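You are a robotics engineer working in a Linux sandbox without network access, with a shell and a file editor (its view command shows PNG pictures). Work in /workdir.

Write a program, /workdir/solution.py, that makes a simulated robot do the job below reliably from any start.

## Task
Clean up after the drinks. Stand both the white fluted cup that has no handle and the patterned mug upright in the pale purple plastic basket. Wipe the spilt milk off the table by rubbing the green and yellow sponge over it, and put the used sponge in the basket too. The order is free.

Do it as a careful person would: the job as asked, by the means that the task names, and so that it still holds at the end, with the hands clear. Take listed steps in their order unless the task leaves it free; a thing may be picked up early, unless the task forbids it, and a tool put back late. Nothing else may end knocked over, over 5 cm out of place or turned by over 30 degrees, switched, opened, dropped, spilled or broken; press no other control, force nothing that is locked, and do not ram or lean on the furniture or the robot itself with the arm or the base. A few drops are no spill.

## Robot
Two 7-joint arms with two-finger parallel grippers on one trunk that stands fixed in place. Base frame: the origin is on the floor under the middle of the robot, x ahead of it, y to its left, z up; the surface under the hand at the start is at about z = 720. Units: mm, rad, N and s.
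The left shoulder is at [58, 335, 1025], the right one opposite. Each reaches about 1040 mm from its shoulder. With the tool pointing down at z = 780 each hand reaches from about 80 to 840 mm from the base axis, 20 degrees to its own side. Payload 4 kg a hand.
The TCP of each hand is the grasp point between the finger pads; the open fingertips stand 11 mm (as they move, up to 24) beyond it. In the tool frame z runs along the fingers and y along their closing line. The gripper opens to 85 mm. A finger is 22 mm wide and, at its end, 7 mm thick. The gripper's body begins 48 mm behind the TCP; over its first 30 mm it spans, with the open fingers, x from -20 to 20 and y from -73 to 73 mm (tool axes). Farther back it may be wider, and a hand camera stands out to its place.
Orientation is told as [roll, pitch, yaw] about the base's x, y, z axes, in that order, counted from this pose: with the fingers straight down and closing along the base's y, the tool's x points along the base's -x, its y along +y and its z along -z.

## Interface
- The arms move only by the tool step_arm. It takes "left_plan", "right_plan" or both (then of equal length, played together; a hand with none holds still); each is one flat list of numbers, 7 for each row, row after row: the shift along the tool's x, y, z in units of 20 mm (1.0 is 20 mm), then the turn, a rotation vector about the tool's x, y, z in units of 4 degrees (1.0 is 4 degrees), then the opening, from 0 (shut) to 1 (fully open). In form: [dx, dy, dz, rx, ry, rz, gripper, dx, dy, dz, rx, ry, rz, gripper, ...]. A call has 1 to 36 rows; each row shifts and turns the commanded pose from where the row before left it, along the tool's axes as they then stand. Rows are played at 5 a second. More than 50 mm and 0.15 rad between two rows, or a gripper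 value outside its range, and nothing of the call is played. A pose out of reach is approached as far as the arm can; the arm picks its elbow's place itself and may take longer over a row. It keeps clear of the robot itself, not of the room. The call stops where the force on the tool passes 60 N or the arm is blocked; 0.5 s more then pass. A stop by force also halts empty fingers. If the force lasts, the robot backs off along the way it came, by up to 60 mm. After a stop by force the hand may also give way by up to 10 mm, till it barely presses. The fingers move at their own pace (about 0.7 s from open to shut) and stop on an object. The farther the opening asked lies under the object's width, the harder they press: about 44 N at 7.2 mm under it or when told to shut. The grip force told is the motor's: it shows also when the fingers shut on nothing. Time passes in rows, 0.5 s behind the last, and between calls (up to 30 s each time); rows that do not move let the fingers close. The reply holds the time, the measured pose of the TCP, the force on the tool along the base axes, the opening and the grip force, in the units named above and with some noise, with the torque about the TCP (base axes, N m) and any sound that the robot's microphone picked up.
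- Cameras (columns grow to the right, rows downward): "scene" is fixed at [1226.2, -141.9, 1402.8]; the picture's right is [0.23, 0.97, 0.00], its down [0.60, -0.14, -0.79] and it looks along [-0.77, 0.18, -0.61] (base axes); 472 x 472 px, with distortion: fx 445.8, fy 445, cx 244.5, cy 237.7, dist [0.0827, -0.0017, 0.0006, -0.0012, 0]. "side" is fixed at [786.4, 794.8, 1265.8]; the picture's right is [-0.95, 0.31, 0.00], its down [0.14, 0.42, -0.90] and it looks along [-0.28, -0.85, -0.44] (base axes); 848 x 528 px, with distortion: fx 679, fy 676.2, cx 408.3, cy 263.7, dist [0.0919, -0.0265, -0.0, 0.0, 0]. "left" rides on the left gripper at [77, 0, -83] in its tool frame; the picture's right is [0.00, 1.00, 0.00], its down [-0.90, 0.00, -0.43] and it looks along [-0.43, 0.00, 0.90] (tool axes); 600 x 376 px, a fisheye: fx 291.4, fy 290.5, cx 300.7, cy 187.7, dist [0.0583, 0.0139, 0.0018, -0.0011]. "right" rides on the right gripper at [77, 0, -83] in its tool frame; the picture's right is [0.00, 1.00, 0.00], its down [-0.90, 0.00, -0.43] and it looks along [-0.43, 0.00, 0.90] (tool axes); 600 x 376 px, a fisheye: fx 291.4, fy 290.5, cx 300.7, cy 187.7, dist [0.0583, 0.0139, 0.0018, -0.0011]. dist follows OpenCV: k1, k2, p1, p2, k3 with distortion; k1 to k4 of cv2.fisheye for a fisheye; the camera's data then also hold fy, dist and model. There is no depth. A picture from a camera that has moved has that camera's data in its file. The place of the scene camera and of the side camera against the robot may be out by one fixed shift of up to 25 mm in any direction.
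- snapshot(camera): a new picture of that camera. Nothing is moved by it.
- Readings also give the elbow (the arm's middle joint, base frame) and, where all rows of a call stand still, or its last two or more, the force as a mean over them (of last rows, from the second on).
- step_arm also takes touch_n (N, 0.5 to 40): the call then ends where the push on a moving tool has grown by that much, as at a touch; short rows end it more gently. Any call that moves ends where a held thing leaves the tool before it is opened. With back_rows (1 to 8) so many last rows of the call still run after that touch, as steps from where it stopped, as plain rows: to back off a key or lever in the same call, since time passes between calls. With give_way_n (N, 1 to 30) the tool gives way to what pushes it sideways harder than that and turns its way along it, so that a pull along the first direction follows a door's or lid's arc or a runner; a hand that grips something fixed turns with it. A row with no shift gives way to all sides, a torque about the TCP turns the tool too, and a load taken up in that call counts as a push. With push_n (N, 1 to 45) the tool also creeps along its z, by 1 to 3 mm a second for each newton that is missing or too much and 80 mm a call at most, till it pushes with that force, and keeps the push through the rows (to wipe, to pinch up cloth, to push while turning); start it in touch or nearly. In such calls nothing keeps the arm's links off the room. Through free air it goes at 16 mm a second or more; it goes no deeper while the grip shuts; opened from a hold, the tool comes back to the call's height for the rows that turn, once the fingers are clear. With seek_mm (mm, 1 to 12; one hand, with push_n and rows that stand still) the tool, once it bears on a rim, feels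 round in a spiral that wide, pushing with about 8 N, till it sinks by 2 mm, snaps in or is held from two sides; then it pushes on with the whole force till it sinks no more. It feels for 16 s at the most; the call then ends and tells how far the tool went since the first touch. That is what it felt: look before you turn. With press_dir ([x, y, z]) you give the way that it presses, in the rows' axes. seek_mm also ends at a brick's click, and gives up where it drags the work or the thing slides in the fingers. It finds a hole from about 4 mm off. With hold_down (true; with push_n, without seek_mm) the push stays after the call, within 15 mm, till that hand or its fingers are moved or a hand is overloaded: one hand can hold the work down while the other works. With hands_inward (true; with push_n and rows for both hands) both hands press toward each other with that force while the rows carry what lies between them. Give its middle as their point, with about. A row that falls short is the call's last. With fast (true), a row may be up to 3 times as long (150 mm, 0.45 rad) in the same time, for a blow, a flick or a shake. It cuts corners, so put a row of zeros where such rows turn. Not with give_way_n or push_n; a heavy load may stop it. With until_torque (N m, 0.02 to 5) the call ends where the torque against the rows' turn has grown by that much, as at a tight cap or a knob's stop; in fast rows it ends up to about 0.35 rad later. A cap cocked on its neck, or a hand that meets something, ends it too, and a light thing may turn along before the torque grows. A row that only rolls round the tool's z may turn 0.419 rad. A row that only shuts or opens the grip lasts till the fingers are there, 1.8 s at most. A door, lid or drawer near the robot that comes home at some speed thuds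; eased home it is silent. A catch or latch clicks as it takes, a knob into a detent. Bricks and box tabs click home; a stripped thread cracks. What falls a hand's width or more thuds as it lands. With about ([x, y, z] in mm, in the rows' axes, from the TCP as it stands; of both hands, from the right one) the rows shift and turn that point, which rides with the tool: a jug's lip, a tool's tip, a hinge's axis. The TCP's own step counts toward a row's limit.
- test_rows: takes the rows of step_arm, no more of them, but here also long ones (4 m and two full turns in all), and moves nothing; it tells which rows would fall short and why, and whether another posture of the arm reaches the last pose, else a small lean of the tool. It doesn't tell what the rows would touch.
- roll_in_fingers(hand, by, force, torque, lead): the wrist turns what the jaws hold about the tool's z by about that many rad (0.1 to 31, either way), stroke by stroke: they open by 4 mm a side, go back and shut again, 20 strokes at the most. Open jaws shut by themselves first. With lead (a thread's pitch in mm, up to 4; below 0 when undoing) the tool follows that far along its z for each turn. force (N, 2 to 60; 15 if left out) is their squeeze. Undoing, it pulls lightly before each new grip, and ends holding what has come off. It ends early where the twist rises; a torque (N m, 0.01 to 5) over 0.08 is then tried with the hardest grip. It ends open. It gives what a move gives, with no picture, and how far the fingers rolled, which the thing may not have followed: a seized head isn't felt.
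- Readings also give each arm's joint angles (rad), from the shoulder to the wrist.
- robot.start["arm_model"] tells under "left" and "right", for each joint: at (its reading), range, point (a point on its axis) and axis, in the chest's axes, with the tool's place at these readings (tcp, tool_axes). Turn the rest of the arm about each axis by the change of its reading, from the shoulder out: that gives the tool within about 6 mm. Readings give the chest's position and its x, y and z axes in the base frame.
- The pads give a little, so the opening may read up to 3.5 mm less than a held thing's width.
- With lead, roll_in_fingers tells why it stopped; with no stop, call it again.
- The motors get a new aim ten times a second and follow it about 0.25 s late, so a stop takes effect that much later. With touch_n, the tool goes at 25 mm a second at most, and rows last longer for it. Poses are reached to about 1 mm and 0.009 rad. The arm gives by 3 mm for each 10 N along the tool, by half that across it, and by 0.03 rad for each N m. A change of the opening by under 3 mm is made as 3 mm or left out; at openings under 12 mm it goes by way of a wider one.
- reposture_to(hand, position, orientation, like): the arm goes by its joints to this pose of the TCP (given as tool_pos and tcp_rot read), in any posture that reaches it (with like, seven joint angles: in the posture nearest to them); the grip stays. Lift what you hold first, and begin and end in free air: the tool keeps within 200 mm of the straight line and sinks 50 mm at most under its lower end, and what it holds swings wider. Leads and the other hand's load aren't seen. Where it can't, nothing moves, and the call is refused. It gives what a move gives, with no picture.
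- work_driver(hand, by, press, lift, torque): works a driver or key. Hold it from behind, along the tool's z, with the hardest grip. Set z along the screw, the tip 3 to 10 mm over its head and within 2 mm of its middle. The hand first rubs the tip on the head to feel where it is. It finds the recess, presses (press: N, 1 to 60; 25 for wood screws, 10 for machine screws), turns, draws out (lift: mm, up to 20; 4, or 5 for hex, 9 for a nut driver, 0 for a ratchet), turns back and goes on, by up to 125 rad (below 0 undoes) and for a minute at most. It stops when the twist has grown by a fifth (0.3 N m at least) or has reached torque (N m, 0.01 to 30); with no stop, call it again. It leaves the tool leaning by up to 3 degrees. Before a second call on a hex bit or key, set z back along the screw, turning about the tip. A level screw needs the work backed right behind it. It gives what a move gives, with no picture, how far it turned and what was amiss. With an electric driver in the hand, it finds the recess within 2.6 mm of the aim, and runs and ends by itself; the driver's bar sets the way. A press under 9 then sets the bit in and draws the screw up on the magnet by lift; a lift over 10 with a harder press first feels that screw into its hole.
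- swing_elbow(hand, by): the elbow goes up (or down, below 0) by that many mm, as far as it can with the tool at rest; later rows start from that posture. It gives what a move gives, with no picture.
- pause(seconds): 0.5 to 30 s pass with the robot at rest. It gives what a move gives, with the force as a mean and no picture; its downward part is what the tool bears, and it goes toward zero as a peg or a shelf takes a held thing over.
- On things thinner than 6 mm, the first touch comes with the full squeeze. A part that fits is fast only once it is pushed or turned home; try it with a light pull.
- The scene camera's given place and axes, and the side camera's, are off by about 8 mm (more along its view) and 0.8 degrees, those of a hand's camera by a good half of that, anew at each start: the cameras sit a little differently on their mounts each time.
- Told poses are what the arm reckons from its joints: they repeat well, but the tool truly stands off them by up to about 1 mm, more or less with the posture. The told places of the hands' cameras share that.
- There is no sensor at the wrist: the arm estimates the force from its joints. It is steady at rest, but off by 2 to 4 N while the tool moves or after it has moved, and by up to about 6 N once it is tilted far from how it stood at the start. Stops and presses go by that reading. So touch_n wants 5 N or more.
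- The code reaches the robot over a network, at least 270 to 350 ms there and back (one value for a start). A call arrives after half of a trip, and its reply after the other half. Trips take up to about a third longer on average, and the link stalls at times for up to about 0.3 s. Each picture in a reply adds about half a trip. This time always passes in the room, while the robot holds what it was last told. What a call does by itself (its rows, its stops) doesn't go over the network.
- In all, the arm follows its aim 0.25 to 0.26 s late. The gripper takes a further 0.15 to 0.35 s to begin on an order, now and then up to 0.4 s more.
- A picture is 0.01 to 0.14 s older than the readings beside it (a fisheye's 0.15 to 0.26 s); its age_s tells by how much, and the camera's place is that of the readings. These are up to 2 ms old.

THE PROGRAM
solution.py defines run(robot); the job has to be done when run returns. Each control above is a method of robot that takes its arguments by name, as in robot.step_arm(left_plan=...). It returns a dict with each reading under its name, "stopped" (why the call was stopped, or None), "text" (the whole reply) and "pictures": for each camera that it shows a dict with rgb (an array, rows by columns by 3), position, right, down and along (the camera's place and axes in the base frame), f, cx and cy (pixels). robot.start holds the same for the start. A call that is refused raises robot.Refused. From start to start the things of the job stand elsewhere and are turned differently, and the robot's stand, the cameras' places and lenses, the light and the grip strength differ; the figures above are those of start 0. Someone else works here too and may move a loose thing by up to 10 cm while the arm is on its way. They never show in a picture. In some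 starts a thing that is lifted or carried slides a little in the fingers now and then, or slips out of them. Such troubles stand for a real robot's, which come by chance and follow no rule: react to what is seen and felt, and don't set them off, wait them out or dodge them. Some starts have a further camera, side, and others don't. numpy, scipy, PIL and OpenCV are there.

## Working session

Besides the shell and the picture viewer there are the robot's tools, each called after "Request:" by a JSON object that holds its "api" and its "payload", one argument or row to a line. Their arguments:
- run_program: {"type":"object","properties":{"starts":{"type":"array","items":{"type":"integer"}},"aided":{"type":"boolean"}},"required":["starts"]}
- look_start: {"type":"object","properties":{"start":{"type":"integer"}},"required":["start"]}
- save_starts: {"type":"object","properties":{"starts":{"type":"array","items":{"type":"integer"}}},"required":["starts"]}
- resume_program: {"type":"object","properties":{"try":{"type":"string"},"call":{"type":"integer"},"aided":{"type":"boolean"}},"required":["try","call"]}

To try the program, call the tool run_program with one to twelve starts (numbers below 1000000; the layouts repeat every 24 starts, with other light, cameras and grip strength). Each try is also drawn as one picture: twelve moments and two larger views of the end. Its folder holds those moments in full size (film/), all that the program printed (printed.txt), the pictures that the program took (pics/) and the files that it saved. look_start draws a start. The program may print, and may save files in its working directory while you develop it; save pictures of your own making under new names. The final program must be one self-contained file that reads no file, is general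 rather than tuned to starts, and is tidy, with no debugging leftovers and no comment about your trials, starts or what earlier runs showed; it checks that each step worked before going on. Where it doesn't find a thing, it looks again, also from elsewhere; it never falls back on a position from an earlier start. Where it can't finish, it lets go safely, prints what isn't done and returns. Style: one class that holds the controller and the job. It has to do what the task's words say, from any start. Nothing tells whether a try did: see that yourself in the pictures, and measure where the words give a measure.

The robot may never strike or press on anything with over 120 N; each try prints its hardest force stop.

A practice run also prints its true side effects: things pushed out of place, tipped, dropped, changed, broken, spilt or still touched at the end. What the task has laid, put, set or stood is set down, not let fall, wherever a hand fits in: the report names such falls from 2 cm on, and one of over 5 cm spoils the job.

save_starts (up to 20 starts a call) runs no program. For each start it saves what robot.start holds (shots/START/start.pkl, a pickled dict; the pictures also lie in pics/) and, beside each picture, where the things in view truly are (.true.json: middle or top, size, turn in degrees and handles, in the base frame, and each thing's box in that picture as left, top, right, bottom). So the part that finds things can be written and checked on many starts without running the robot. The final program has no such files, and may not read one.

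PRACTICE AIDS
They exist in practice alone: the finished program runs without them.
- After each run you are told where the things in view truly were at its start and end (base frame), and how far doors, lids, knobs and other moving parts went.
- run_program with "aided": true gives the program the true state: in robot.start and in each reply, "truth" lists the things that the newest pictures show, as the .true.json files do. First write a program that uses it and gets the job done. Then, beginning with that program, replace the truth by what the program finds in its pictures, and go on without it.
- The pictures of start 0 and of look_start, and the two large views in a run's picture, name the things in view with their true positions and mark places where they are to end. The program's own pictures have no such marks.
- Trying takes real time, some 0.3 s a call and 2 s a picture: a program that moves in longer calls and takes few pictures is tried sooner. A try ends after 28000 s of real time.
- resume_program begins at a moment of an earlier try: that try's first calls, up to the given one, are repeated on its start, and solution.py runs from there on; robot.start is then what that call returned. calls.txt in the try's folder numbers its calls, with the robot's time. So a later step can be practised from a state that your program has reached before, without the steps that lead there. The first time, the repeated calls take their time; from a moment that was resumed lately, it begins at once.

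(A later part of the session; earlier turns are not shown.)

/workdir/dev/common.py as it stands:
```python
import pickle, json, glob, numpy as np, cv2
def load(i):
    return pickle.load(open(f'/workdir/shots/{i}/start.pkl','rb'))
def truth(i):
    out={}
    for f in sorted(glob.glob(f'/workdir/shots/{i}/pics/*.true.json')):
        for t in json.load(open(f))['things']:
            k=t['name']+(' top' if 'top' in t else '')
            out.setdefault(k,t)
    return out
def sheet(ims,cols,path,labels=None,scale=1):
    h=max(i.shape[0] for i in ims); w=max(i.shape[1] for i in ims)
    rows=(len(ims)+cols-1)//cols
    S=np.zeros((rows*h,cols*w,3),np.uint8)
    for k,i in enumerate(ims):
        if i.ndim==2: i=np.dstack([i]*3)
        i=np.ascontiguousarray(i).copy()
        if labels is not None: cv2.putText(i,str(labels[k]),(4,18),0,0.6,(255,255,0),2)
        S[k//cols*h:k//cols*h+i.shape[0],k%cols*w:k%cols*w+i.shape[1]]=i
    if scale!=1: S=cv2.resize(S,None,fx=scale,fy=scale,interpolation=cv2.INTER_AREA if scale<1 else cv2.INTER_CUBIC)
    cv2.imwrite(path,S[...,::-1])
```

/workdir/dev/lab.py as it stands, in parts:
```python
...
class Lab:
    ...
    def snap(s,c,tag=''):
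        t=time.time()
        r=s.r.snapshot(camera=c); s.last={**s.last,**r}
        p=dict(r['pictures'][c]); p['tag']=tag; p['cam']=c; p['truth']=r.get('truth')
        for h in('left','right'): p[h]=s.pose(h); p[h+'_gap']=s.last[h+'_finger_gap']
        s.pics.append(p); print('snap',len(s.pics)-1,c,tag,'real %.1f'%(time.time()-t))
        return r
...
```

```bash
cd /workdir/runs/003_start0; ls . pics film | head -80; head -c 9000 printed.txt; head -5 calls.txt
```

```text
.:
calls.txt
film
film.png
lab.pkl
pics
printed.txt
solution.py

film:
00_0s.png
01_6s.png
02_15s.png
03_22s.png
04_30s.png
05_38s.png
06_45s.png
07_56s.png
08_57s.png
09_62s.png
10_73s.png
11_76s.png

pics:
000_left.json
000_left.png
000_right.json
000_right.png
000_scene.json
000_scene.png
000_side.json
000_side.png
007_left.json
007_left.png
008_right.json
008_right.png
009_side.json
009_side.png
010_scene.json
010_scene.png
017_left.json
017_left.png
019_left.json
019_left.png
021_left.json
021_left.png
024_left.json
024_left.png
027_left.json
027_left.png
028_side.json
028_side.png
029_scene.json
029_scene.png
031_left.json
031_left.png
036_right.json
036_right.png
039_right.json
039_right.png
041_right.json
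041_right.png
044_right.json
044_right.png
045_side.json
045_side.png
046_scene.json
046_scene.png
051_right.json
051_right.png
053_right.json
053_right.png
055_right.json
055_right.png
058_right.json
058_right.png
['Refused', 'start']
left 12 rows t 3.1 pos [479.7, 330.1, 1080.4] F [-2.8, -1.2, -1.9] gap 85.1 0.1 q [-0.298, 0.291, -0.405, 1.429, 0.11, 1.449, 1.464] stop None pics [] real 2.9
time: 3.1
left_tool_pos: [479.7, 330.1, 1080.4]
left_tcp_rot: [0.004, 0.004, 1.572]
left_contact_force: [-2.8, -1.2, -1.9]
left_wrist_torque: [0.11, -0.37, 0.1]
left_finger_gap: 85.1
left_gripper_force: 0.1
left_joint angles: [-0.298, 0.291, -0.405, 1.429, 0.11, 1.449, 1.464]
left_elbow: [171.0, 370.0, 1429.1]
right_tool_pos: [503.9, -203.3, 1035.5]
right_tcp_rot: [0.0, 0.0, 0.0]
right_contact_force: [0.2, -0.5, 0.3]
right_wrist_torque: [0.16, -0.05, -0.02]
right_finger_gap: 85.1
right_gripper_force: 0.0
right_joint angles: [-0.216, 0.494, -0.801, 1.4, 0.353, 1.396, 2.559]
right_elbow: [249.0, -379.0, 1398.0]
left joints allow a turn about the tool's z of: [2.443, -4.712]
chest position: [-0.0, 0.0, 1024.9]
chest axes: [[1.0, 0.0, 0.0], [0.0, 1.0, 0.0], [0.0, 0.0, 1.0]]
dict_keys(['stopped', 'text', 'time', 'left_tool_pos', 'left_tcp_rot', 'left_contact_force', 'left_wrist_torque', 'left_finger_gap', 'left_gripper_force', 'left_joint angles', 'left_elbow', 'right_tool_pos', 'right_tcp_rot', 'right_contact_force', 'right_wrist_torque', 'right_finger_gap', 'right_gripper_force', 'right_joint angles', 'right_elbow', "left joints allow a turn about the tool's z of", 'chest position', 'chest axes', 'truth', 'pictures'])
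right 12 rows t 6.4 pos [479.5, -330.3, 1080.5] F [0.0, -0.8, 0.2] gap 85.1 0.0 q [-0.328, 0.29, -0.443, 1.436, 0.122, 1.44, 1.452] stop None pics [] real 2.7
left 12 rows t 9.7 pos [560.3, 250.6, 1080.6] F [0.3, 1.6, -1.1] gap 85.1 0.0 q [0.052, 0.185, -0.195, 1.639, 0.182, 0.904, -0.325] stop None pics [] real 3.2
right 12 rows t 13.0 pos [560.3, -200.4, 1079.7] F [-0.2, -0.6, -1.0] gap 85.1 0.0 q [0.253, 0.213, -0.101, 1.6, 0.204, 0.929, -0.433] stop None pics [] real 3.3
snap 0 left survey real 1.2
taken
dict_keys(['stopped', 'text', 'taken', 'truth', 'pictures'])
snap 1 right survey real 1.0
snap 2 side  real 1.1
snap 3 scene  real 0.8
{'stopped': None, 'text': 'left hand would fall short: row 10, 11, 12, 13, 14 (row 10: joint 4 at its end (1 is at the shoulder); short by 26.0 mm and 0.017 rad; no clear posture reaches the last pose from here)', 'left hand would fall short': 'row 10, 11, 12, 13, 14 (row 10: joint 4 at its end (1 is at the shoulder); short by 26.0 mm and 0.017 rad; no clear posture reaches the last pose from here)', 'truth': [{'name': 'white fluted cup', 'centre': [665.0, 170.0, 757.0], 'size': [73.0, 71.0, 75.0], 'yaw': 175.0, 'tilt': 0, 'foot_top_z': [720.0, 795.0]}, {'name': 'plastic basket', 'top': [328.0, -89.0, 723.0], 'size': [196.0, 268.0], 'yaw': 4.0}, {'name': 'patterned mug', 'centre': [812.0, -173.0, 763.0], 'size': [111.0, 76.0, 86.0], 'yaw': 169.0, 'tilt': 0, 'foot_top_z': [720.0, 806.0]}, {'name': 'sponge', 'centre': [595.0, 269.0, 736.0], 'corners': [[548.0, 243.0, 723.0], [637.0, 235.0, 737.0], [642.0, 295.0, 723.0], [553.0, 303.0, 723.0]], 'top_z': 752.0}, {'name': 'plastic basket', 'centre': [328.0, -89.0, 771.0], 'size': [257.0, 338.0, 102.0], 'yaw': 4.0, 'tilt': 0, 'foot_top_z': [720.0, 822.0], 'handles': [[317.0, 76.0, 819.0], [339.0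, -254.0, 819.0]]}, {'name': 'tiny off-white bottle cap', 'centre': [565.0, 400.0, 764.0], 'size': [17.0, 17.0, 14.0], 'yaw': 90.0, 'tilt': 0, 'foot_top_z': [757.0, 771.0]}, {'name': 'tiny off-white bottle', 'centre': [565.0, 400.0, 744.0], 'size': [25.0, 25.0, 48.0], 'yaw': 90.0, 'tilt': 0, 'foot_top_z': [720.0, 768.0]}, {'name': 'steel stapler', 'centre': [664.0, 426.0, 729.0], 'size': [94.0, 17.0, 21.0], 'yaw': 65.0, 'tilt': 90, 'foot_top_z': [720.0, 737.0]}, {'name': 'steel stapler arm', 'centre': [678.0, 419.0, 728.0], 'handles': [[705.0, 441.0, 729.0]], 'moves': 'turns', 'axis': [-0.01, 0.0, 1.0], 'pivot': [651.0, 387.0, 728.0], 'now': -0.0, 'shut_open': [0.0, 13.0]}, {'name': 'zip bag', 'centre': [347.0, -40.0, 726.0], 'corners': [[254.0, 29.0, 727.0], [264.0, -122.0, 726.0], [435.0, -110.0, 724.0], [423.0, 42.0, 725.0]], 'top_z': 731.0, 'own_corners': [[254.0, 29.0, 727.0], [264.0, -122.0, 726.0], [435.0, -110.0, 724.0], [423.0, 42.0, 725.0]], 'lies_open': 1.0}, {'name': 'drinking glass', 'centre': [330.0, 450.0, 772.0], 'size': [82.0, 80.0, 104.0], 'yaw': 90.0, 'tilt': 0, 'foot_top_z': [720.0, 824.0]}, {'name': 'large paper tissue', 'centre': [323.0, -65.0, 725.0], 'corners': [[260.0, -27.0, 727.0], [269.0, -114.0, 726.0], [386.0, -102.0, 725.0], [377.0, -15.0, 724.0]], 'top_z': 727.0, 'own_corners': [[260.0, -27.0, 727.0], [269.0, -114.0, 726.0], [386.0, -102.0, 725.0], [377.0, -15.0, 724.0]], 'lies_open': 1.0}], 'pictures': {}}
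{'stopped': None, 'text': 'every row is in reach', 'every row is in reach': '', 'truth': [{'name': 'white fluted cup', 'centre': [665.0, 170.0, 757.0], 'size': [73.0, 71.0, 75.0], 'yaw': 175.0, 'tilt': 0, 'foot_top_z': [720.0, 795.0]}, {'name': 'plastic basket', 'top': [328.0, -89.0, 723.0], 'size': [196.0, 268.0], 'yaw': 4.0}, {'name': 'patterned mug', 'centre': [812.0, -173.0, 763.0], 'size': [111.0, 76.0, 86.0], 'yaw': 169.0, 'tilt': 0, 'foot_top_z': [720.0, 806.0]}, {'name': 'sponge', 'centre': [595.0, 269.0, 736.0], 'corners': [[548.0, 243.0, 723.0], [637.0, 235.0, 737.0], [642.0, 295.0, 723.0], [553.0, 303.0, 723.0]], 'top_z': 752.0}, {'name': 'plastic basket', 'centre': [328.0, -89.0, 771.0], 'size': [257.0, 338.0, 102.0], 'yaw': 4.0, 'tilt': 0, 'foot_top_z': [720.0, 822.0], 'handles': [[317.0, 76.0, 819.0], [339.0, -254.0, 819.0]]}, {'name': 'tiny off-white bottle cap', 'centre': [565.0, 400.0, 764.0], 'size': [17.0, 17.0, 14.0], 'yaw': 90.0, 'tilt': 0, 'foot_top_z': [757.0, 771.0]}, {'name': 'tiny off-white bottle', 'centre': [565.0, 400.0, 744.0], 'size': [25.0, 25.0, 48.0], 'yaw': 90.0, 'tilt': 0, 'foot_top_z': [720.0, 768.0]}, {'name': 'steel stapler', 'centre': [664.0, 426.0, 729.0], 'size': [94.0, 17.0, 21.0], 'yaw': 65.0, 'tilt': 90, 'foot_top_z': [720.0, 737.0]}, {'name': 'steel stapler arm', 'centre': [678.0, 419.0, 728.0], 'handles': [[705.0, 441.0, 729.0]], 'moves': 'turns', 'axis': [-0.01, 0.0, 1.0], 'pivot': [651.0, 387.0, 728.0], 'now': -0.0, 'shut_open': [0.0, 13.0]}, {'name': 'zip bag', 'centre': [347.0, -40.0, 726.0], 'corners': [[254.0, 29.0, 727.0], [264.0, -122.0, 726.0], [435.0, -110.0, 724.0], [423.0, 42.0, 725.0]], 'top_z': 731.0, 'own_corners': [[254.0, 29.0, 727.0], [264.0, -122.0, 726.0], [435.0, -110.0, 724.0], [423.0, 42.0, 725.0]], 'lies_open':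 1.0}, {'name': 'drinking glass', 'centre': [330.0, 450.0, 772.0], 'size': [82.0, 80.0, 104.0], 'yaw': 90.0, 'tilt': 0, 'foot_top_z': [720.0, 824.0]}, {'name': 'large paper tissue', 'centre': [323.0, -65.0, 725.0], 'corners': [[260.0, -27.0, 727.0], [269.0, -114.0, 726.0], [386.0, -102.0, 725.0], [377.0, -15.0, 724.0]], 'top_z': 727.0, 'own_corners': [[260.0, -27.0, 727.0], [269.0, -114.0, 726.0], [386.0, -102.0, 725.0], [377.0, -15.0, 724.0]], 'lies_open': 1.0}], 'pictures': {}}
{'stopped': None, 'text': 'left hand would fall short: row 10, 11, 12, 13, 14, 15, 16, 17, 18 (row 10: the arm would meet the other arm; short by 25.0 mm and 0.017 rad; no clear posture reaches the last pose from here)', 'left hand would fall short': 'row 10, 11, 12, 13, 14, 15, 16, 17, 18 (row 10: the arm would meet the other arm; short by 25.0 mm and 0.017 rad; no clear posture reaches the last pose from here)', 'truth': [{'name': 'white fluted cup', 'centre': [665.0, 170.0, 757.0], 'size': [73.0, 71.0, 75.0], 'yaw': 175.0, 'tilt': 0, 'foot_top_z': [720.0, 795.0]}, {'name': 'plastic basket', 'top': [328.0, -89.0, 723.0], 'size': [196.0, 268.0], 'yaw': 4.0}, {'name': 'patterned mug', 'centre': [812.0, -173.0, 763.0], 'size': [111.0, 76.0, 86.0], 'yaw': 169.0, 'tilt': 0, 'foot_top_z': [720.0, 806.0]}, {'name': 'sponge', 'centre': [595.0, 269.0, 736.0], 'corners': [[548.0, 243.0, 723.0], [637.0, 235.0, 737.0], [642.0, 295.0, 723.0], [553.0, 303.0, 723.0]], 'top_z': 752.0}, {'name': 'plastic basket', 'centre': [328.0, -89.0, 771.0], 'size': [257.0, 338.0, 102.0], 'yaw': 4.0, 'tilt': 0, 'foot_top_z': [720.0, 822.0], 'handles': [[317.0, 76.0, 819.0], [339.0, -254.0, 819.0]]}, {'name': 'tiny off-white bottle cap', 'centre': [565.0, 400.0, 764.0], 'size': [17.0, 17.0, 14.0], 'yaw': 90.0, 'tilt': 0, 'foot_top_z':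 [757.0, 771.0]}, {'name': 'tiny off-white bottle', 'centre': [565.0, 400.0, 744.0], 'size': [25.0, 25.0, 48.0], 'yaw': 90.0, 'tilt': 0, 'foot_top_z': [720.0, 768.0]}, {'name': 'steel stapler', 'centre': [664.0, 426.0, 729.0], 'size': [94.0, 17.0, 21.0], 'yaw': 65.0, 'tilt': 90, 'foot_top_z': [720.0, 737.0]}, {'name': 'steel stapler arm', 'centre': [678.0, 419.0, 728.0], 'handles': [[705.0, 441.0, 729.0]], 'moves': 'turns', 'axis': [-0.01, 0.0, 1.0], 'pivot': [651.0, 387.0, 728.0], 'now': -0.0, 'shut_open': [0.0, 13.0]}, {'name': 'zip bag', 'centre': [347.0, -40.0, 726.0], 'corners': [[254.0, 29.0, 727.0], [264.0, -122.0, 726.0], [435.0, -110.0, 724.0], [423.0, 42.0, 725.0]], 'top_z'1 3.1 s step_arm
2 6.4 s step_arm
3 9.7 s step_arm
4 13.0 s step_arm
5 13.4 s snapshot
```

```bash
cd /workdir/dev; python3 -c "
from common import *
P=pickle.load(open('../runs/003_start0/lab.pkl','rb'))
for i,p in enumerate(P): print(i,p['cam'],p['tag'],p['position'],p['along'])
ix=[0,1,4,5,6,7,12,14,15,18,19,21]
sheet([P[i]['rgb'] for i in ix],3,'a.png',ix)
sheet([P[i]['rgb'] for i in (2,16)],2,'b.png')
"
```

```text
0 left survey [ 594.2  249.1 1188.8] [-0.0103  0.0072 -0.9999]
1 right survey [ 595.7 -201.5 1186.7] [-1.480e-02  2.000e-04 -9.999e-01]
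2 side  [ 786.4  794.8 1265.8] [-0.2795 -0.8546 -0.4377]
3 scene  [1226.2 -141.9 1402.8] [-0.7672  0.1826 -0.6149]
4 left cup [674.  169.4 957.1] [-0.0071  0.0043 -1.    ]
5 left cup [741.5 169.9 938.7] [-0.4324 -0.0053 -0.9017]
6 left cup [ 741.1  170.6 1009.6] [-0.4305 -0.0011 -0.9027]
7 left cup [536.1 168.8 958.4] [ 0.5638  0.0047 -0.8259]
8 left cup [494.6 267.9 931.6] [ 0.7072 -0.4037 -0.5804]
9 side  [ 786.4  794.8 1265.8] [-0.2795 -0.8546 -0.4377]
10 scene  [1226.2 -141.9 1402.8] [-0.7672  0.1826 -0.6149]
11 left milk [497.  251.9 955. ] [ 0.6486 -0.3344 -0.6839]
12 right mug [ 821.7 -171.4  968.8] [-0.0064  0.002  -1.    ]
13 right mug [ 792.2 -178.  1030.3] [-0.0074  0.0023 -1.    ]
14 right mug [ 722.9 -189.7  982.8] [ 0.4063  0.0692 -0.9111]
15 right mug [ 662.3 -299.6  944.5] [ 0.6247  0.5215 -0.5811]
16 side  [ 786.4  794.8 1265.8] [-0.2795 -0.8546 -0.4377]
17 scene  [1226.2 -141.9 1402.8] [-0.7672  0.1826 -0.6149]
18 right basket [ 341.5  -95.5 1129.5] [-0.0266  0.0023 -0.9996]
19 right basket [ 500.6  -92.  1079.5] [-4.327e-01  4.000e-04 -9.016e-01]
20 right basket [ 399.7 -251.3 1078.9] [-0.4287  0.0041 -0.9034]
21 right basket [ 399.    47.  1077.7] [-0.43   -0.0079 -0.9027]
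```

View /workdir/dev/a.png

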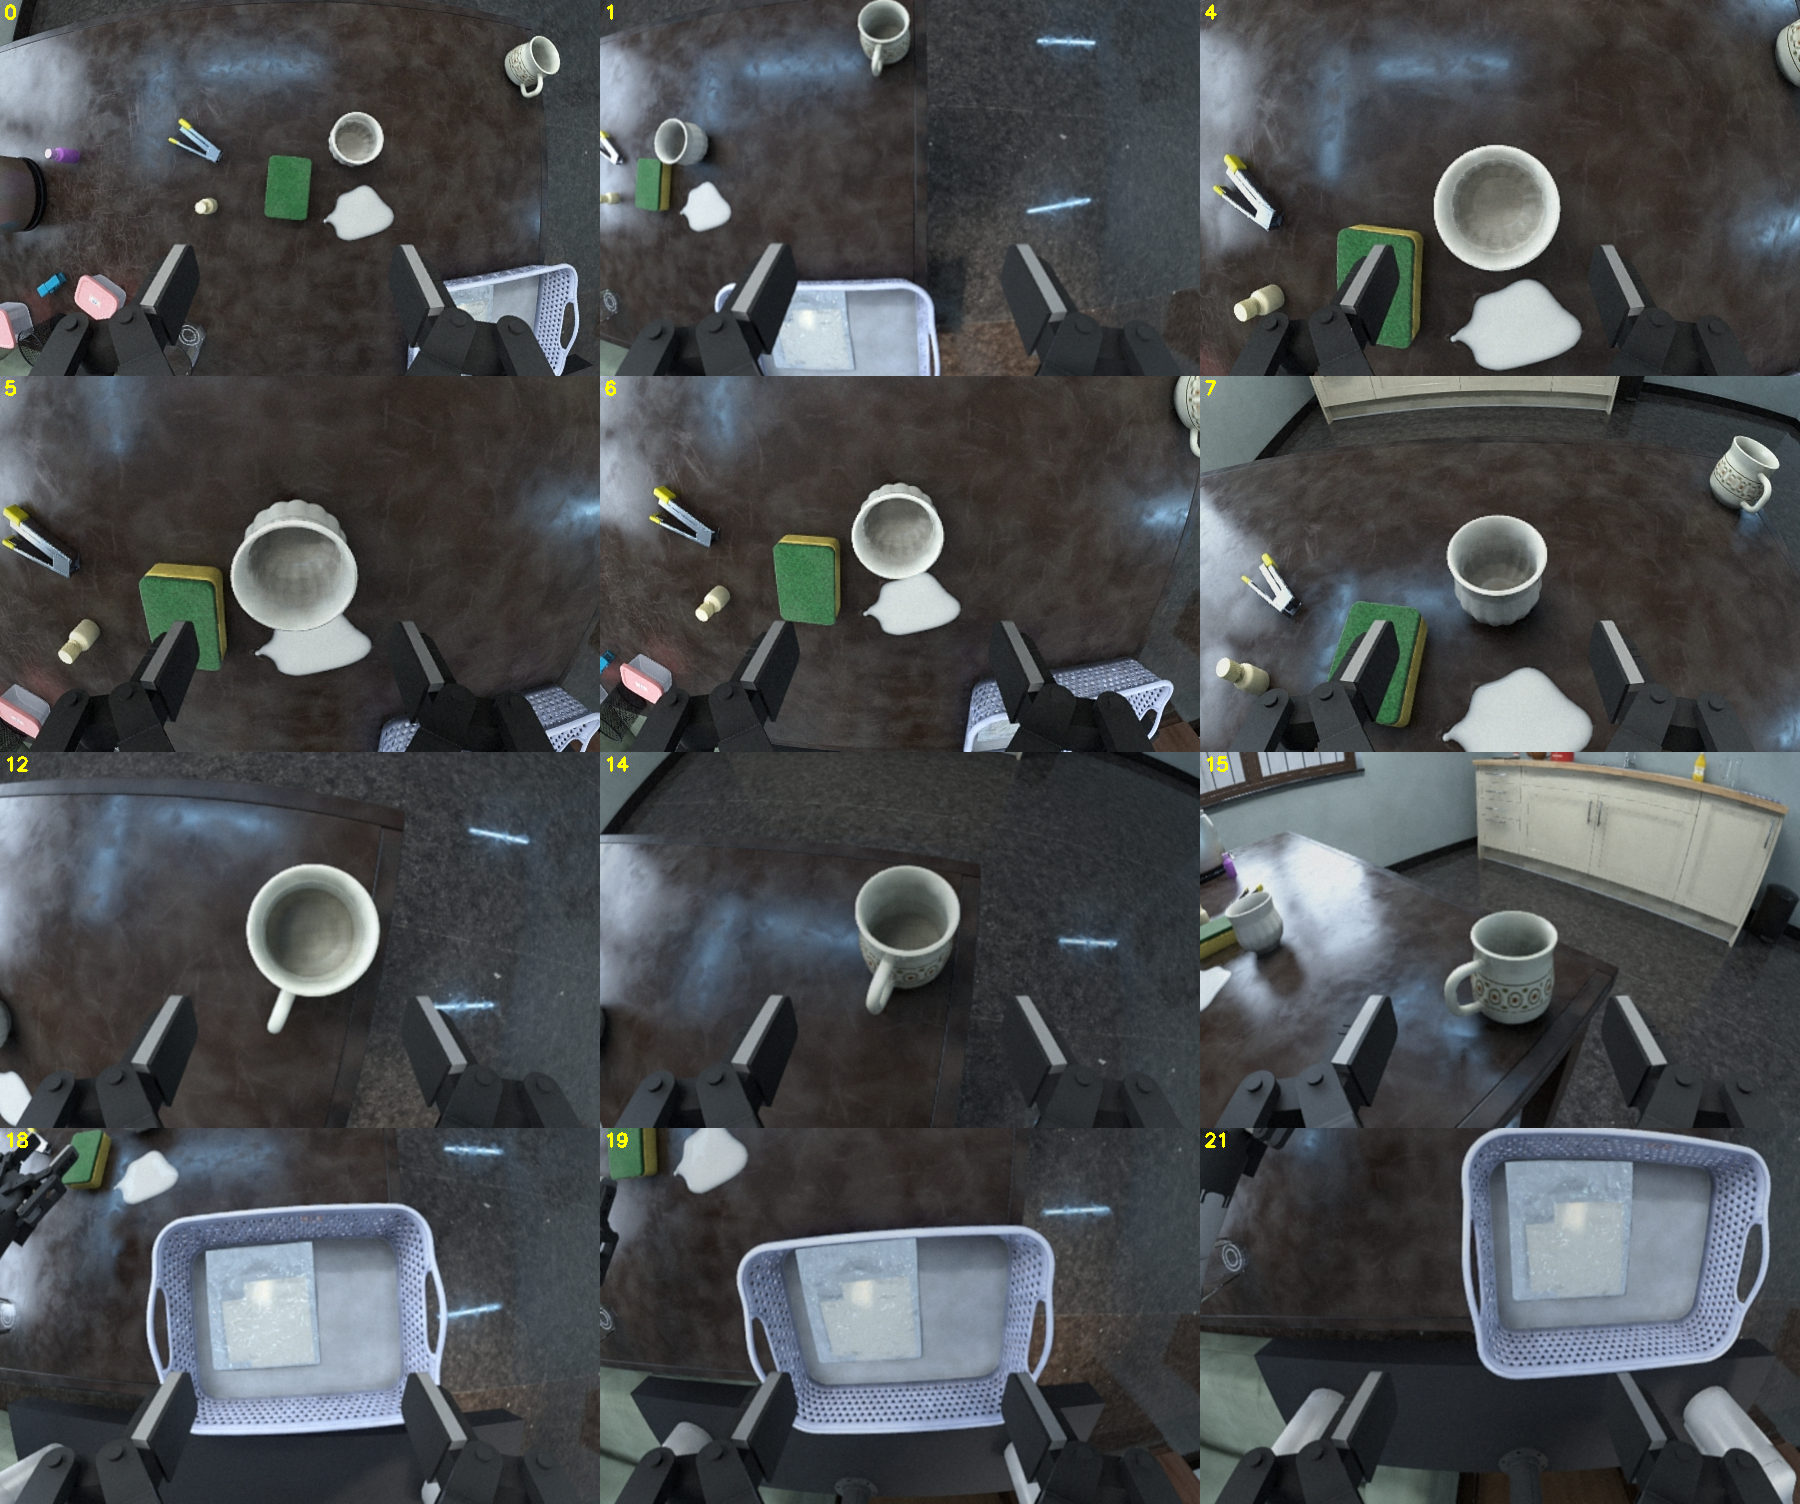

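View /workdir/dev/b.png

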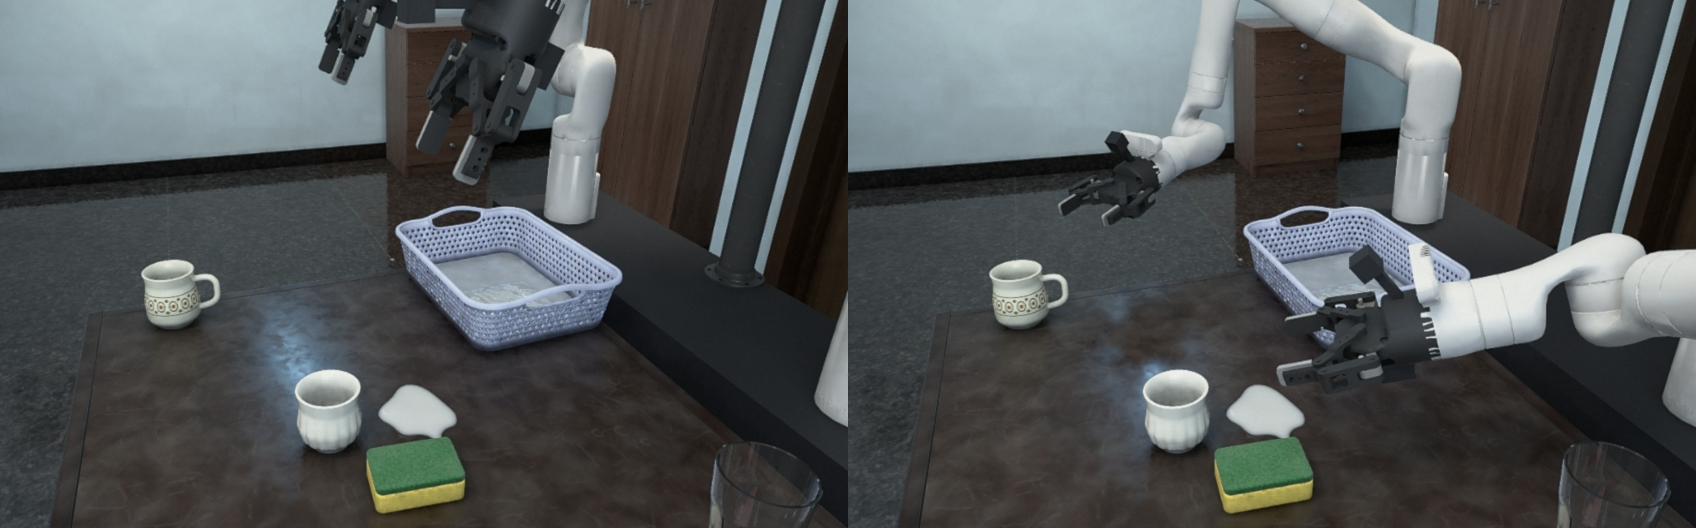

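```bash
cd /workdir/dev; cat > reach.py <<'E'
from common import *
def wd(p,side,az,t):
    w=np.array(p)-309.5*np.array([np.sin(t)*np.cos(az),np.sin(t)*np.sin(az),-np.cos(t)])
    return np.linalg.norm(w-[58,335*side,1025])
def mint(p,side,azs=None):
    if azs is None: azs=[np.arctan2(p[1]-335*side,p[0]-58)]
    for t in range(0,80):
        if min(wd(p,side,a,np.radians(t)) for a in azs)<718: return t
    return 99
for i in range(24):
    t=truth(i); o=[]
    for n,z in(('white fluted cup',778),('patterned mug',788),('plastic basket',790)):
        p=t[n]['centre'][:2]+[z]; o.append((n.split()[-1],mint(p,1),mint(p,-1)))
    c=np.array(t['sponge']['corners'])[:,:2]; e=[c[1]-c[0],c[2]-c[1]]; e=max(e,key=np.linalg.norm); b=np.arctan2(e[1],e[0]); b=(b+np.pi/2)%np.pi-np.pi/2
    p=t['sponge']['centre'][:2]+[742]
    f=lambda d:[b+k*np.pi+np.radians(x) for k in(0,1) for x in np.linspace(-d,d,9)]
    m=t['patterned mug']; 
    bk=t['plastic basket']; v=np.array(t['zip bag']['centre'][:2])-bk['centre'][:2] if 'zip bag' in t else None
    print(i,o,'sponge',p[:2],round(np.degrees(b)),[(mint(p,1,f(d)),mint(p,-1,f(d))) for d in(0,15)],'mugyaw',m['yaw'],'free dir',bk['yaw']-90)
E
python3 reach.py
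```

```text
0 [('cup', 0, 14), ('mug', 39, 11), ('basket', 0, 0)] sponge [595.0, 269.0] -5 [(0, 35), (0, 23)] mugyaw 169.0 free dir -86.0
1 [('cup', 0, 19), ('mug', 34, 31), ('basket', 0, 0)] sponge [888.0, 197.0] 12 [(26, 99), (24, 99)] mugyaw 150.0 free dir -90.0
2 [('cup', 0, 9), ('mug', 20, 0), ('basket', 0, 0)] sponge [860.0, 208.0] 74 [(99, 99), (99, 99)] mugyaw 32.0 free dir -269.0
3 [('cup', 0, 0), ('mug', 4, 5), ('basket', 0, 0)] sponge [901.0, -55.0] 33 [(99, 36), (99, 34)] mugyaw -89.0 free dir 0.0
4 [('cup', 0, 0), ('mug', 32, 26), ('basket', 0, 0)] sponge [778.0, 212.0] 50 [(5, 39), (4, 38)] mugyaw 60.0 free dir 20.0
5 [('cup', 0, 15), ('mug', 35, 4), ('basket', 0, 0)] sponge [854.0, 158.0] 5 [(20, 61), (19, 48)] mugyaw -16.0 free dir -91.0
6 [('cup', 0, 13), ('mug', 39, 0), ('basket', 0, 0)] sponge [556.0, 218.0] 86 [(0, 7), (0, 6)] mugyaw 89.0 free dir -5.0
7 [('cup', 0, 18), ('mug', 17, 27), ('basket', 0, 0)] sponge [902.0, 247.0] 84 [(99, 99), (99, 99)] mugyaw -31.0 free dir 15.0
8 [('cup', 20, 0), ('mug', 0, 15), ('basket', 13, 44)] sponge [316.0, -77.0] 87 [(0, 0), (0, 0)] mugyaw 95.0 free dir -89.0
9 [('cup', 0, 23), ('mug', 44, 22), ('basket', 0, 0)] sponge [824.0, 320.0] -1 [(10, 99), (10, 99)] mugyaw 8.0 free dir -176.0
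10 [('cup', 0, 11), ('mug', 44, 23), ('basket', 0, 0)] sponge [727.0, 11.0] -78 [(8, 99), (7, 15)] mugyaw -53.0 free dir -15.0
11 [('cup', 0, 1), ('mug', 18, 0), ('basket', 0, 0)] sponge [869.0, 165.0] 61 [(99, 99), (99, 56)] mugyaw 112.0 free dir 77.0
12 [('cup', 0, 20), ('mug', 6, 0), ('basket', 0, 0)] sponge [906.0, -14.0] 44 [(99, 44), (99, 39)] mugyaw 6.0 free dir 80.0
13 [('cup', 0, 14), ('mug', 35, 3), ('basket', 0, 0)] sponge [908.0, 50.0] -26 [(36, 99), (36, 99)] mugyaw -162.0 free dir 1.0
14 [('cup', 0, 21), ('mug', 29, 5), ('basket', 0, 0)] sponge [896.0, 182.0] -36 [(30, 99), (27, 99)] mugyaw -3.0 free dir -166.0
15 [('cup', 0, 0), ('mug', 9, 0), ('basket', 0, 0)] sponge [856.0, 130.0] -24 [(21, 99), (21, 99)] mugyaw 78.0 free dir 0.0
16 [('cup', 0, 30), ('mug', 14, 50), ('basket', 0, 0)] sponge [897.0, 73.0] -32 [(33, 99), (32, 99)] mugyaw 6.0 free dir -102.0
17 [('cup', 19, 0), ('mug', 0, 0), ('basket', 0, 17)] sponge [378.0, -168.0] 26 [(0, 0), (0, 0)] mugyaw -26.0 free dir 80.0
18 [('cup', 0, 11), ('mug', 64, 39), ('basket', 0, 0)] sponge [836.0, 339.0] 88 [(99, 99), (99, 99)] mugyaw 135.0 free dir -86.0
19 [('cup', 0, 16), ('mug', 72, 40), ('basket', 0, 0)] sponge [933.0, 39.0] 39 [(99, 56), (99, 51)] mugyaw -119.0 free dir -8.0
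20 [('cup', 0, 10), ('mug', 43, 17), ('basket', 0, 0)] sponge [813.0, 256.0] -56 [(13, 99), (10, 99)] mugyaw -155.0 free dir -80.0
21 [('cup', 0, 0), ('mug', 0, 0), ('basket', 8, 40)] sponge [497.0, -207.0] 63 [(0, 0), (0, 0)] mugyaw -179.0 free dir -13.0
22 [('cup', 0, 27), ('mug', 36, 24), ('basket', 0, 0)] sponge [887.0, 42.0] -10 [(33, 61), (32, 43)] mugyaw 164.0 free dir -171.0
23 [('cup', 30, 0), ('mug', 0, 6), ('basket', 3, 39)] sponge [311.0, -8.0] 86 [(0, 0), (0, 0)] mugyaw 172.0 free dir -180.0
```

```bash
cd /workdir/dev; cat > vis.py <<'E'
import numpy as np, cv2
from scipy.spatial.transform import Rotation as Rot
from scipy.optimize import least_squares
def cam(p,e=np.zeros(6)):
    A=np.array([p['right'],p['down'],p['along']],float).T
    u,_,v=np.linalg.svd(A); A=u@v
    return np.array(p['position'],float)+A@e[:3], A@Rot.from_rotvec(e[3:]).as_matrix()
def project(p,X,e=np.zeros(6)):
    c,A=cam(p,e); q=(X-c)@A
    if p['model']=='fisheye':
        r=np.hypot(q[...,0],q[...,1])+1e-9; t=np.arctan2(r,q[...,2]); k=p['dist']; t2=t*t
        s=t*(1+t2*(k[0]+t2*(k[1]+t2*(k[2]+t2*k[3]))))/r
    else:
        r2=(q[...,0]**2+q[...,1]**2)/q[...,2]**2; k=p['dist']; s=(1+k[0]*r2+k[1]*r2*r2)/q[...,2]
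    return np.stack([p['cx']+p['f']*s*q[...,0],p['cy']+p['fy']*s*q[...,1]],-1)
def rays(p,uv):
    uv=np.array(uv,float); x=(uv[...,0]-p['cx'])/p['f']; y=(uv[...,1]-p['cy'])/p['fy']; d=np.hypot(x,y)+1e-9; t=d.copy(); k=p['dist']
    for _ in range(12):
        t2=t*t
        t=d/(1+t2*(k[0]+t2*(k[1]+t2*(k[2]+t2*k[3])))) if p['model']=='fisheye' else d/(1+k[0]*t2+k[1]*t2*t2)
    if p['model']!='fisheye': t=np.arctan(t)
    return np.stack([np.sin(t)*x/d,np.sin(t)*y/d,np.cos(t)],-1)
def back(p,uv,z,e=np.zeros(6)):
    c,A=cam(p,e); d=rays(p,uv)@A.T
    return c+d*((z-c[2])/d[...,2:])
def grid(x0,x1,y0,y1,res,z):
    X,Y=np.meshgrid(np.arange(x0,x1,res),np.arange(y0,y1,res),indexing='ij'); return np.dstack([X,Y,np.full(X.shape,float(z))])
def rect(p,G,e=np.zeros(6),img=None):
    uv=project(p,G,e).astype(np.float32); img=p['rgb'] if img is None else img
    return cv2.remap(img,uv[...,0],uv[...,1],cv2.INTER_LINEAR)
FM=np.full((376,600),255,np.uint8)
for s in (1,-1): cv2.fillPoly(FM,[np.array([[300+s*x,y] for x,y in((85,225),(140,225),(215,290),(275,376),(70,376))])],0)
FM[345:]=0
def calibrate(P,verbose=True):
    res=2.;G=grid(220,1020,-450,550,res,720); O=[]
    for p in P:
        g=np.log(p['rgb'].astype(np.float32).mean(2)+10); o=rect(p,G,img=g); m=rect(p,G,img=FM)>250
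        O.append((cv2.GaussianBlur(o,(0,0),1.0)-cv2.GaussianBlur(o,(0,0),4),cv2.erode(m.astype(np.uint8),np.ones((41,41)),borderValue=0)))
    M=[];h=12;s=8
    for a in range(len(P)):
        for b in range(a):
            ok=(O[a][1]&O[b][1])[::12,::12]; A=[];B=[]
            for i,j in np.argwhere(ok)*12:
                r=cv2.matchTemplate(O[b][0][i-h-s:i+h+s+1,j-h-s:j+h+s+1],O[a][0][i-h:i+h+1,j-h:j+h+1],cv2.TM_CCOEFF_NORMED)
                u,v=np.unravel_index(r.argmax(),r.shape)
                if r[u,v]<0.6 or min(u,v)==0 or max(u,v)==2*s: continue
                cu=2*r[u,v]-r[u-1,v]-r[u+1,v]; cv=2*r[u,v]-r[u,v-1]-r[u,v+1]
                if min(cu,cv)<0.03: continue
                A.append(G[i,j]); B.append(G[i,j]+[res*(u-s+(r[u+1,v]-r[u-1,v])/2/cu),res*(v-s+(r[u,v+1]-r[u,v-1])/2/cv),0])
            if verbose: print(a,b,ok.sum(),len(A),end='; ')
            if A: M.append((a,b,rays(P[a],project(P[a],np.array(A))),rays(P[b],project(P[b],np.array(B)))))
    S=np.array([3,3,3,.005,.005,.005])
    def hit(k,d,x):
        c,A=cam(P[k],(x[:6] if P[k]['cam']=='left' else x[6:])*S); d=d@A.T; return (c+d*((720-c[2])/d[:,2:]))[:,:2]
    def f(x): return np.concatenate([(hit(a,da,x)-hit(b,db,x)).ravel() for a,b,da,db in M])
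    x=np.zeros(12)
    for sc in (4,2,1,1):
        r=f(x).reshape(-1,2); w=np.repeat(1/(1+(r**2).sum(1)/sc**2),2)
        x=least_squares(lambda x:np.r_[f(x)*w,x*1.0],x).x
    r=np.linalg.norm(f(x).reshape(-1,2),axis=1)
    if verbose: print('\nn',len(r),'median',np.median(r).round(2),'inl',(r<1.5).sum(),(x[:6]*S).round(4),(x[6:]*S).round(4))
    return {'left':x[:6]*S,'right':x[6:]*S}
E
cat > t1.py <<'E'
from common import *; from vis import *
np.set_printoptions(suppress=True,linewidth=160)
P=pickle.load(open('../runs/003_start0/lab.pkl','rb')); s=load(0)
S=[dict(s['pictures'][c],cam=c) for c in('left','right')]
def rim(p,c,z,e):
    c=np.array(c,float);R=36
    for it in range(3):
        a=np.linspace(0,2*np.pi,90,endpoint=False); r=np.arange(R-8,R+8,.25); n=np.c_[np.cos(a),np.sin(a)]
        X=np.dstack([c+n[:,None]*r[None,:,None],np.full((90,len(r)),z)])
        I=rect(p,X,e,p['rgb'].astype(np.float32).mean(2)); g=-np.gradient(cv2.GaussianBlur(I,(9,1),1.5),axis=1); k=g.argmax(1); w=g.max(1)>0.4*g.max()
        pts=(c+n*r[k][:,None])[w]; x=least_squares(lambda x:np.linalg.norm(pts-x[:2],axis=1)-x[2],[*c,R],loss='cauchy',f_scale=.4).x; c=x[:2];R=x[2]
    return x.round(1)
for name,Q in(('none',None),('4',S+P[:2]),('all',S+[P[i] for i in(0,1,4,5,6,7,12,13,14,18,21)])):
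    E=calibrate(Q,name!='all') if Q else {'left':np.zeros(6),'right':np.zeros(6)}
    print(name,E)
    print(' cup',[list(map(float,rim(p,(665,170),794.,E[p['cam']]))) for p in S+[P[i] for i in(0,4,5,6,7,8)]])
    print(' mug',[list(map(float,rim(p,(828,-176),805.,E[p['cam']]))) for p in [P[i] for i in(12,13,14,15)]])
pickle.dump(E,open('E0.pkl','wb'))
E
time python3 t1.py
```

```text
none {'left': array([0., 0., 0., 0., 0., 0.]), 'right': array([0., 0., 0., 0., 0., 0.])}Traceback (most recent call last):
  File "/workdir/dev/t1.py", line 16, in <module>
    print(' cup',[list(map(float,rim(p,(665,170),794.,E[p['cam']]))) for p in S+[P[i] for i in(0,4,5,6,7,8)]])
                                 ~~~^^^^^^^^^^^^^^^^^^^^^^^^^^^^^^
  File "/workdir/dev/t1.py", line 10, in rim
    I=rect(p,X,e,p['rgb'].astype(np.float32).mean(2)); g=-np.gradient(cv2.GaussianBlur(I,(9,1),1.5),axis=1); k=g.argmax(1); w=g.max(1)>0.4*g.max()
  File "/workdir/dev/vis.py", line 29, in rect
    uv=project(p,G,e).astype(np.float32); img=p['rgb'] if img is None else img
       ~~~~~~~^^^^^^^
  File "/workdir/dev/vis.py", line 9, in project
    c,A=cam(p,e); q=(X-c)@A
        ~~~^^^^^
  File "/workdir/dev/vis.py", line 5, in cam
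    A=np.array([p['right'],p['down'],p['along']],float).T
      ~~~~~~~~^^^^^^^^^^^^^^^^^^^^^^^^^^^^^^^^^^^^^^^^^
ValueError: setting an array element with a sequence. The requested array has an inhomogeneous shape after 1 dimensions. The detected shape was (3,) + inhomogeneous part.

real	0m0.897s
user	0m0.650s
sys	0m0.188s
```

```bash
cd /workdir/dev; sed -i "s/for h in('left','right'): p\[h\]=s.pose(h)/for h in('left','right'): p[h+'_pose']=s.pose(h)/" lab.py
python3 -c "
import pickle,numpy as np
P=pickle.load(open('../runs/003_start0/lab.pkl','rb'))
for p in P:
    p['left_pose']=p['left'];p['right_pose']=p['right'];p['right']=np.cross(p['down'],p['along'])
pickle.dump(P,open('../runs/003_start0/lab.pkl','wb'))"; time python3 t1.py
```

```text
none {'left': array([0., 0., 0., 0., 0., 0.]), 'right': array([0., 0., 0., 0., 0., 0.])}
 cup [[669.7, 167.4, 36.8], [665.1, 174.8, 37.7], [660.0, 174.0, 36.6], [661.3, 172.6, 36.0], [666.8, 173.3, 38.8], [660.8, 173.3, 36.5], [659.3, 172.7, 35.4], [660.4, 176.2, 35.4]]
 mug [[827.5, -176.9, 37.9], [828.2, -176.2, 37.4], [828.5, -176.1, 37.5], [827.8, -175.8, 37.3]]
1 0 372 142; 2 0 390 192; 2 1 414 113; 3 0 456 207; 3 1 361 137; 3 2 546 210; 
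n 1001 median 0.77 inl 792 [ 4.5794 -3.2623 -3.5772  0.003  -0.0029  0.0039] [-0.0191  0.7151  6.1598  0.0009  0.0013  0.0009]
4 {'left': array([ 4.57944679, -3.26228374, -3.57715286,  0.00299891, -0.00293595,  0.00391578]), 'right': array([-0.01911276,  0.715114  ,  6.15979132,  0.00088233,  0.00128627,  0.00089511])}
 cup [[664.6, 170.1, 36.9], [664.6, 169.5, 37.1], [664.8, 169.6, 36.9], [664.8, 168.7, 36.7], [665.3, 169.2, 36.7], [665.4, 169.4, 36.8], [664.4, 168.8, 36.6], [664.4, 169.6, 36.8]]
 mug [[826.7, -176.9, 36.5], [826.7, -176.6, 36.4], [827.1, -176.4, 36.3], [826.8, -176.6, 36.2]]
all {'left': array([ 3.53307207, -3.20462406, -2.97174172,  0.00312392, -0.0012382 ,  0.00352714]), 'right': array([-0.77635265,  0.77261209,  5.9465789 ,  0.00122385,  0.00220212,  0.00080103])}
 cup [[664.5, 169.9, 36.8], [664.7, 169.7, 37.2], [664.8, 170.2, 36.8], [664.8, 169.4, 36.6], [665.3, 169.9, 36.6], [665.3, 170.0, 36.7], [664.4, 169.5, 36.5], [664.7, 170.1, 36.7]]
 mug [[826.7, -176.3, 36.6], [826.6, -176.1, 36.4], [827.1, -175.9, 36.3], [826.5, -176.2, 36.3]]
real	0m5.234s
user	0m6.109s
sys	0m0.196s
```

```bash
cd /workdir/dev; cat > t2.py <<'E'
from common import *; from vis import *
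np.set_printoptions(suppress=True,linewidth=160,precision=1)
P=pickle.load(open('../runs/003_start0/lab.pkl','rb')); E=pickle.load(open('E0.pkl','rb'))
ims=[]
# vertical sections through cup & mug
def section(p,c,e):
    o,A=cam(p,e); d=np.r_[c,0]-o; d[2]=0; d/=np.linalg.norm(d); t=np.array([d[1],-d[0],0])
    z,u=np.meshgrid(np.arange(830,700,-.25),np.arange(-80,80,.25),indexing='ij')
    im=rect(p,np.r_[c,0]+u[...,None]*t+z[...,None]*[0,0,1],e).copy()
    for zz in range(720,821,10): cv2.putText(im,f'{zz-720}-',(150,int((830-zz)*4)+4),0,.4,(255,255,0))
    for uu in (-40,-35,-30,-25,25,30,35,40):
        for zz in range(720,821,10): cv2.circle(im,(int((uu+80)*4),int((830-zz)*4)),1,(255,0,0),-1)
    return im
ims=[section(P[8],[665,170],E['left']),section(P[15],[826.7,-176.2],E['right'])]
# basket
a=np.radians(94); U=np.array([np.cos(a),np.sin(a),0]); V=np.array([-np.sin(a),np.cos(a),0]); C=np.array([328,-89,0.])
def bas(p,z):
    v,u=np.meshgrid(np.arange(-160,160,.625),np.arange(-200,200,.625),indexing='ij')
    return rect(p,C+u[...,None]*U+v[...,None]*V+[0,0,z],E[p['cam']])
for z in (800,806):
    g=[bas(P[i],z).mean(2).astype(np.uint8) for i in(18,20,21)]; ims.append(np.dstack(g))
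ims.append(bas(P[18],723)); ims.append(bas(P[21],803))
sheet(ims,3,'a.png')
# rim edge per side at several heights
for z in (798,802,806,810):
  o=[]
  for i in (18,19,20,21):
    p=P[i]; g=p['rgb'].astype(np.float32).mean(2); r=np.arange(110,145,.25); row=[]
    for sg in(1,-1):
        X=C+np.arange(-60,60,4)[:,None,None]*U+sg*r[None,:,None]*V+[0,0,z]; I=rect(p,X,E['right'],g).mean(0); gr=np.gradient(I); row+= [float(r[gr.argmax()]),float(r[gr.argmin()])]
    o.append(row)
  print(z,o)
E
python3 t2.py
```

```text
798 [[120.0, 134.0, 125.0, 131.25], [116.5, 140.0, 119.5, 127.5], [110.75, 136.5, 123.75, 130.25], [110.75, 137.75, 122.75, 129.0]]
802 [[118.5, 132.25, 123.5, 129.75], [113.25, 135.75, 120.0, 128.0], [116.25, 133.25, 122.75, 128.75], [116.25, 134.5, 122.25, 128.25]]
806 [[116.75, 130.25, 122.0, 128.25], [110.25, 131.25, 120.75, 128.5], [113.5, 130.75, 121.5, 127.5], [113.5, 131.75, 121.5, 127.5]]
810 [[115.0, 128.75, 120.75, 126.75], [120.5, 127.0, 121.5, 129.25], [111.0, 127.75, 120.75, 127.25], [110.0, 128.5, 120.75, 126.75]]
```

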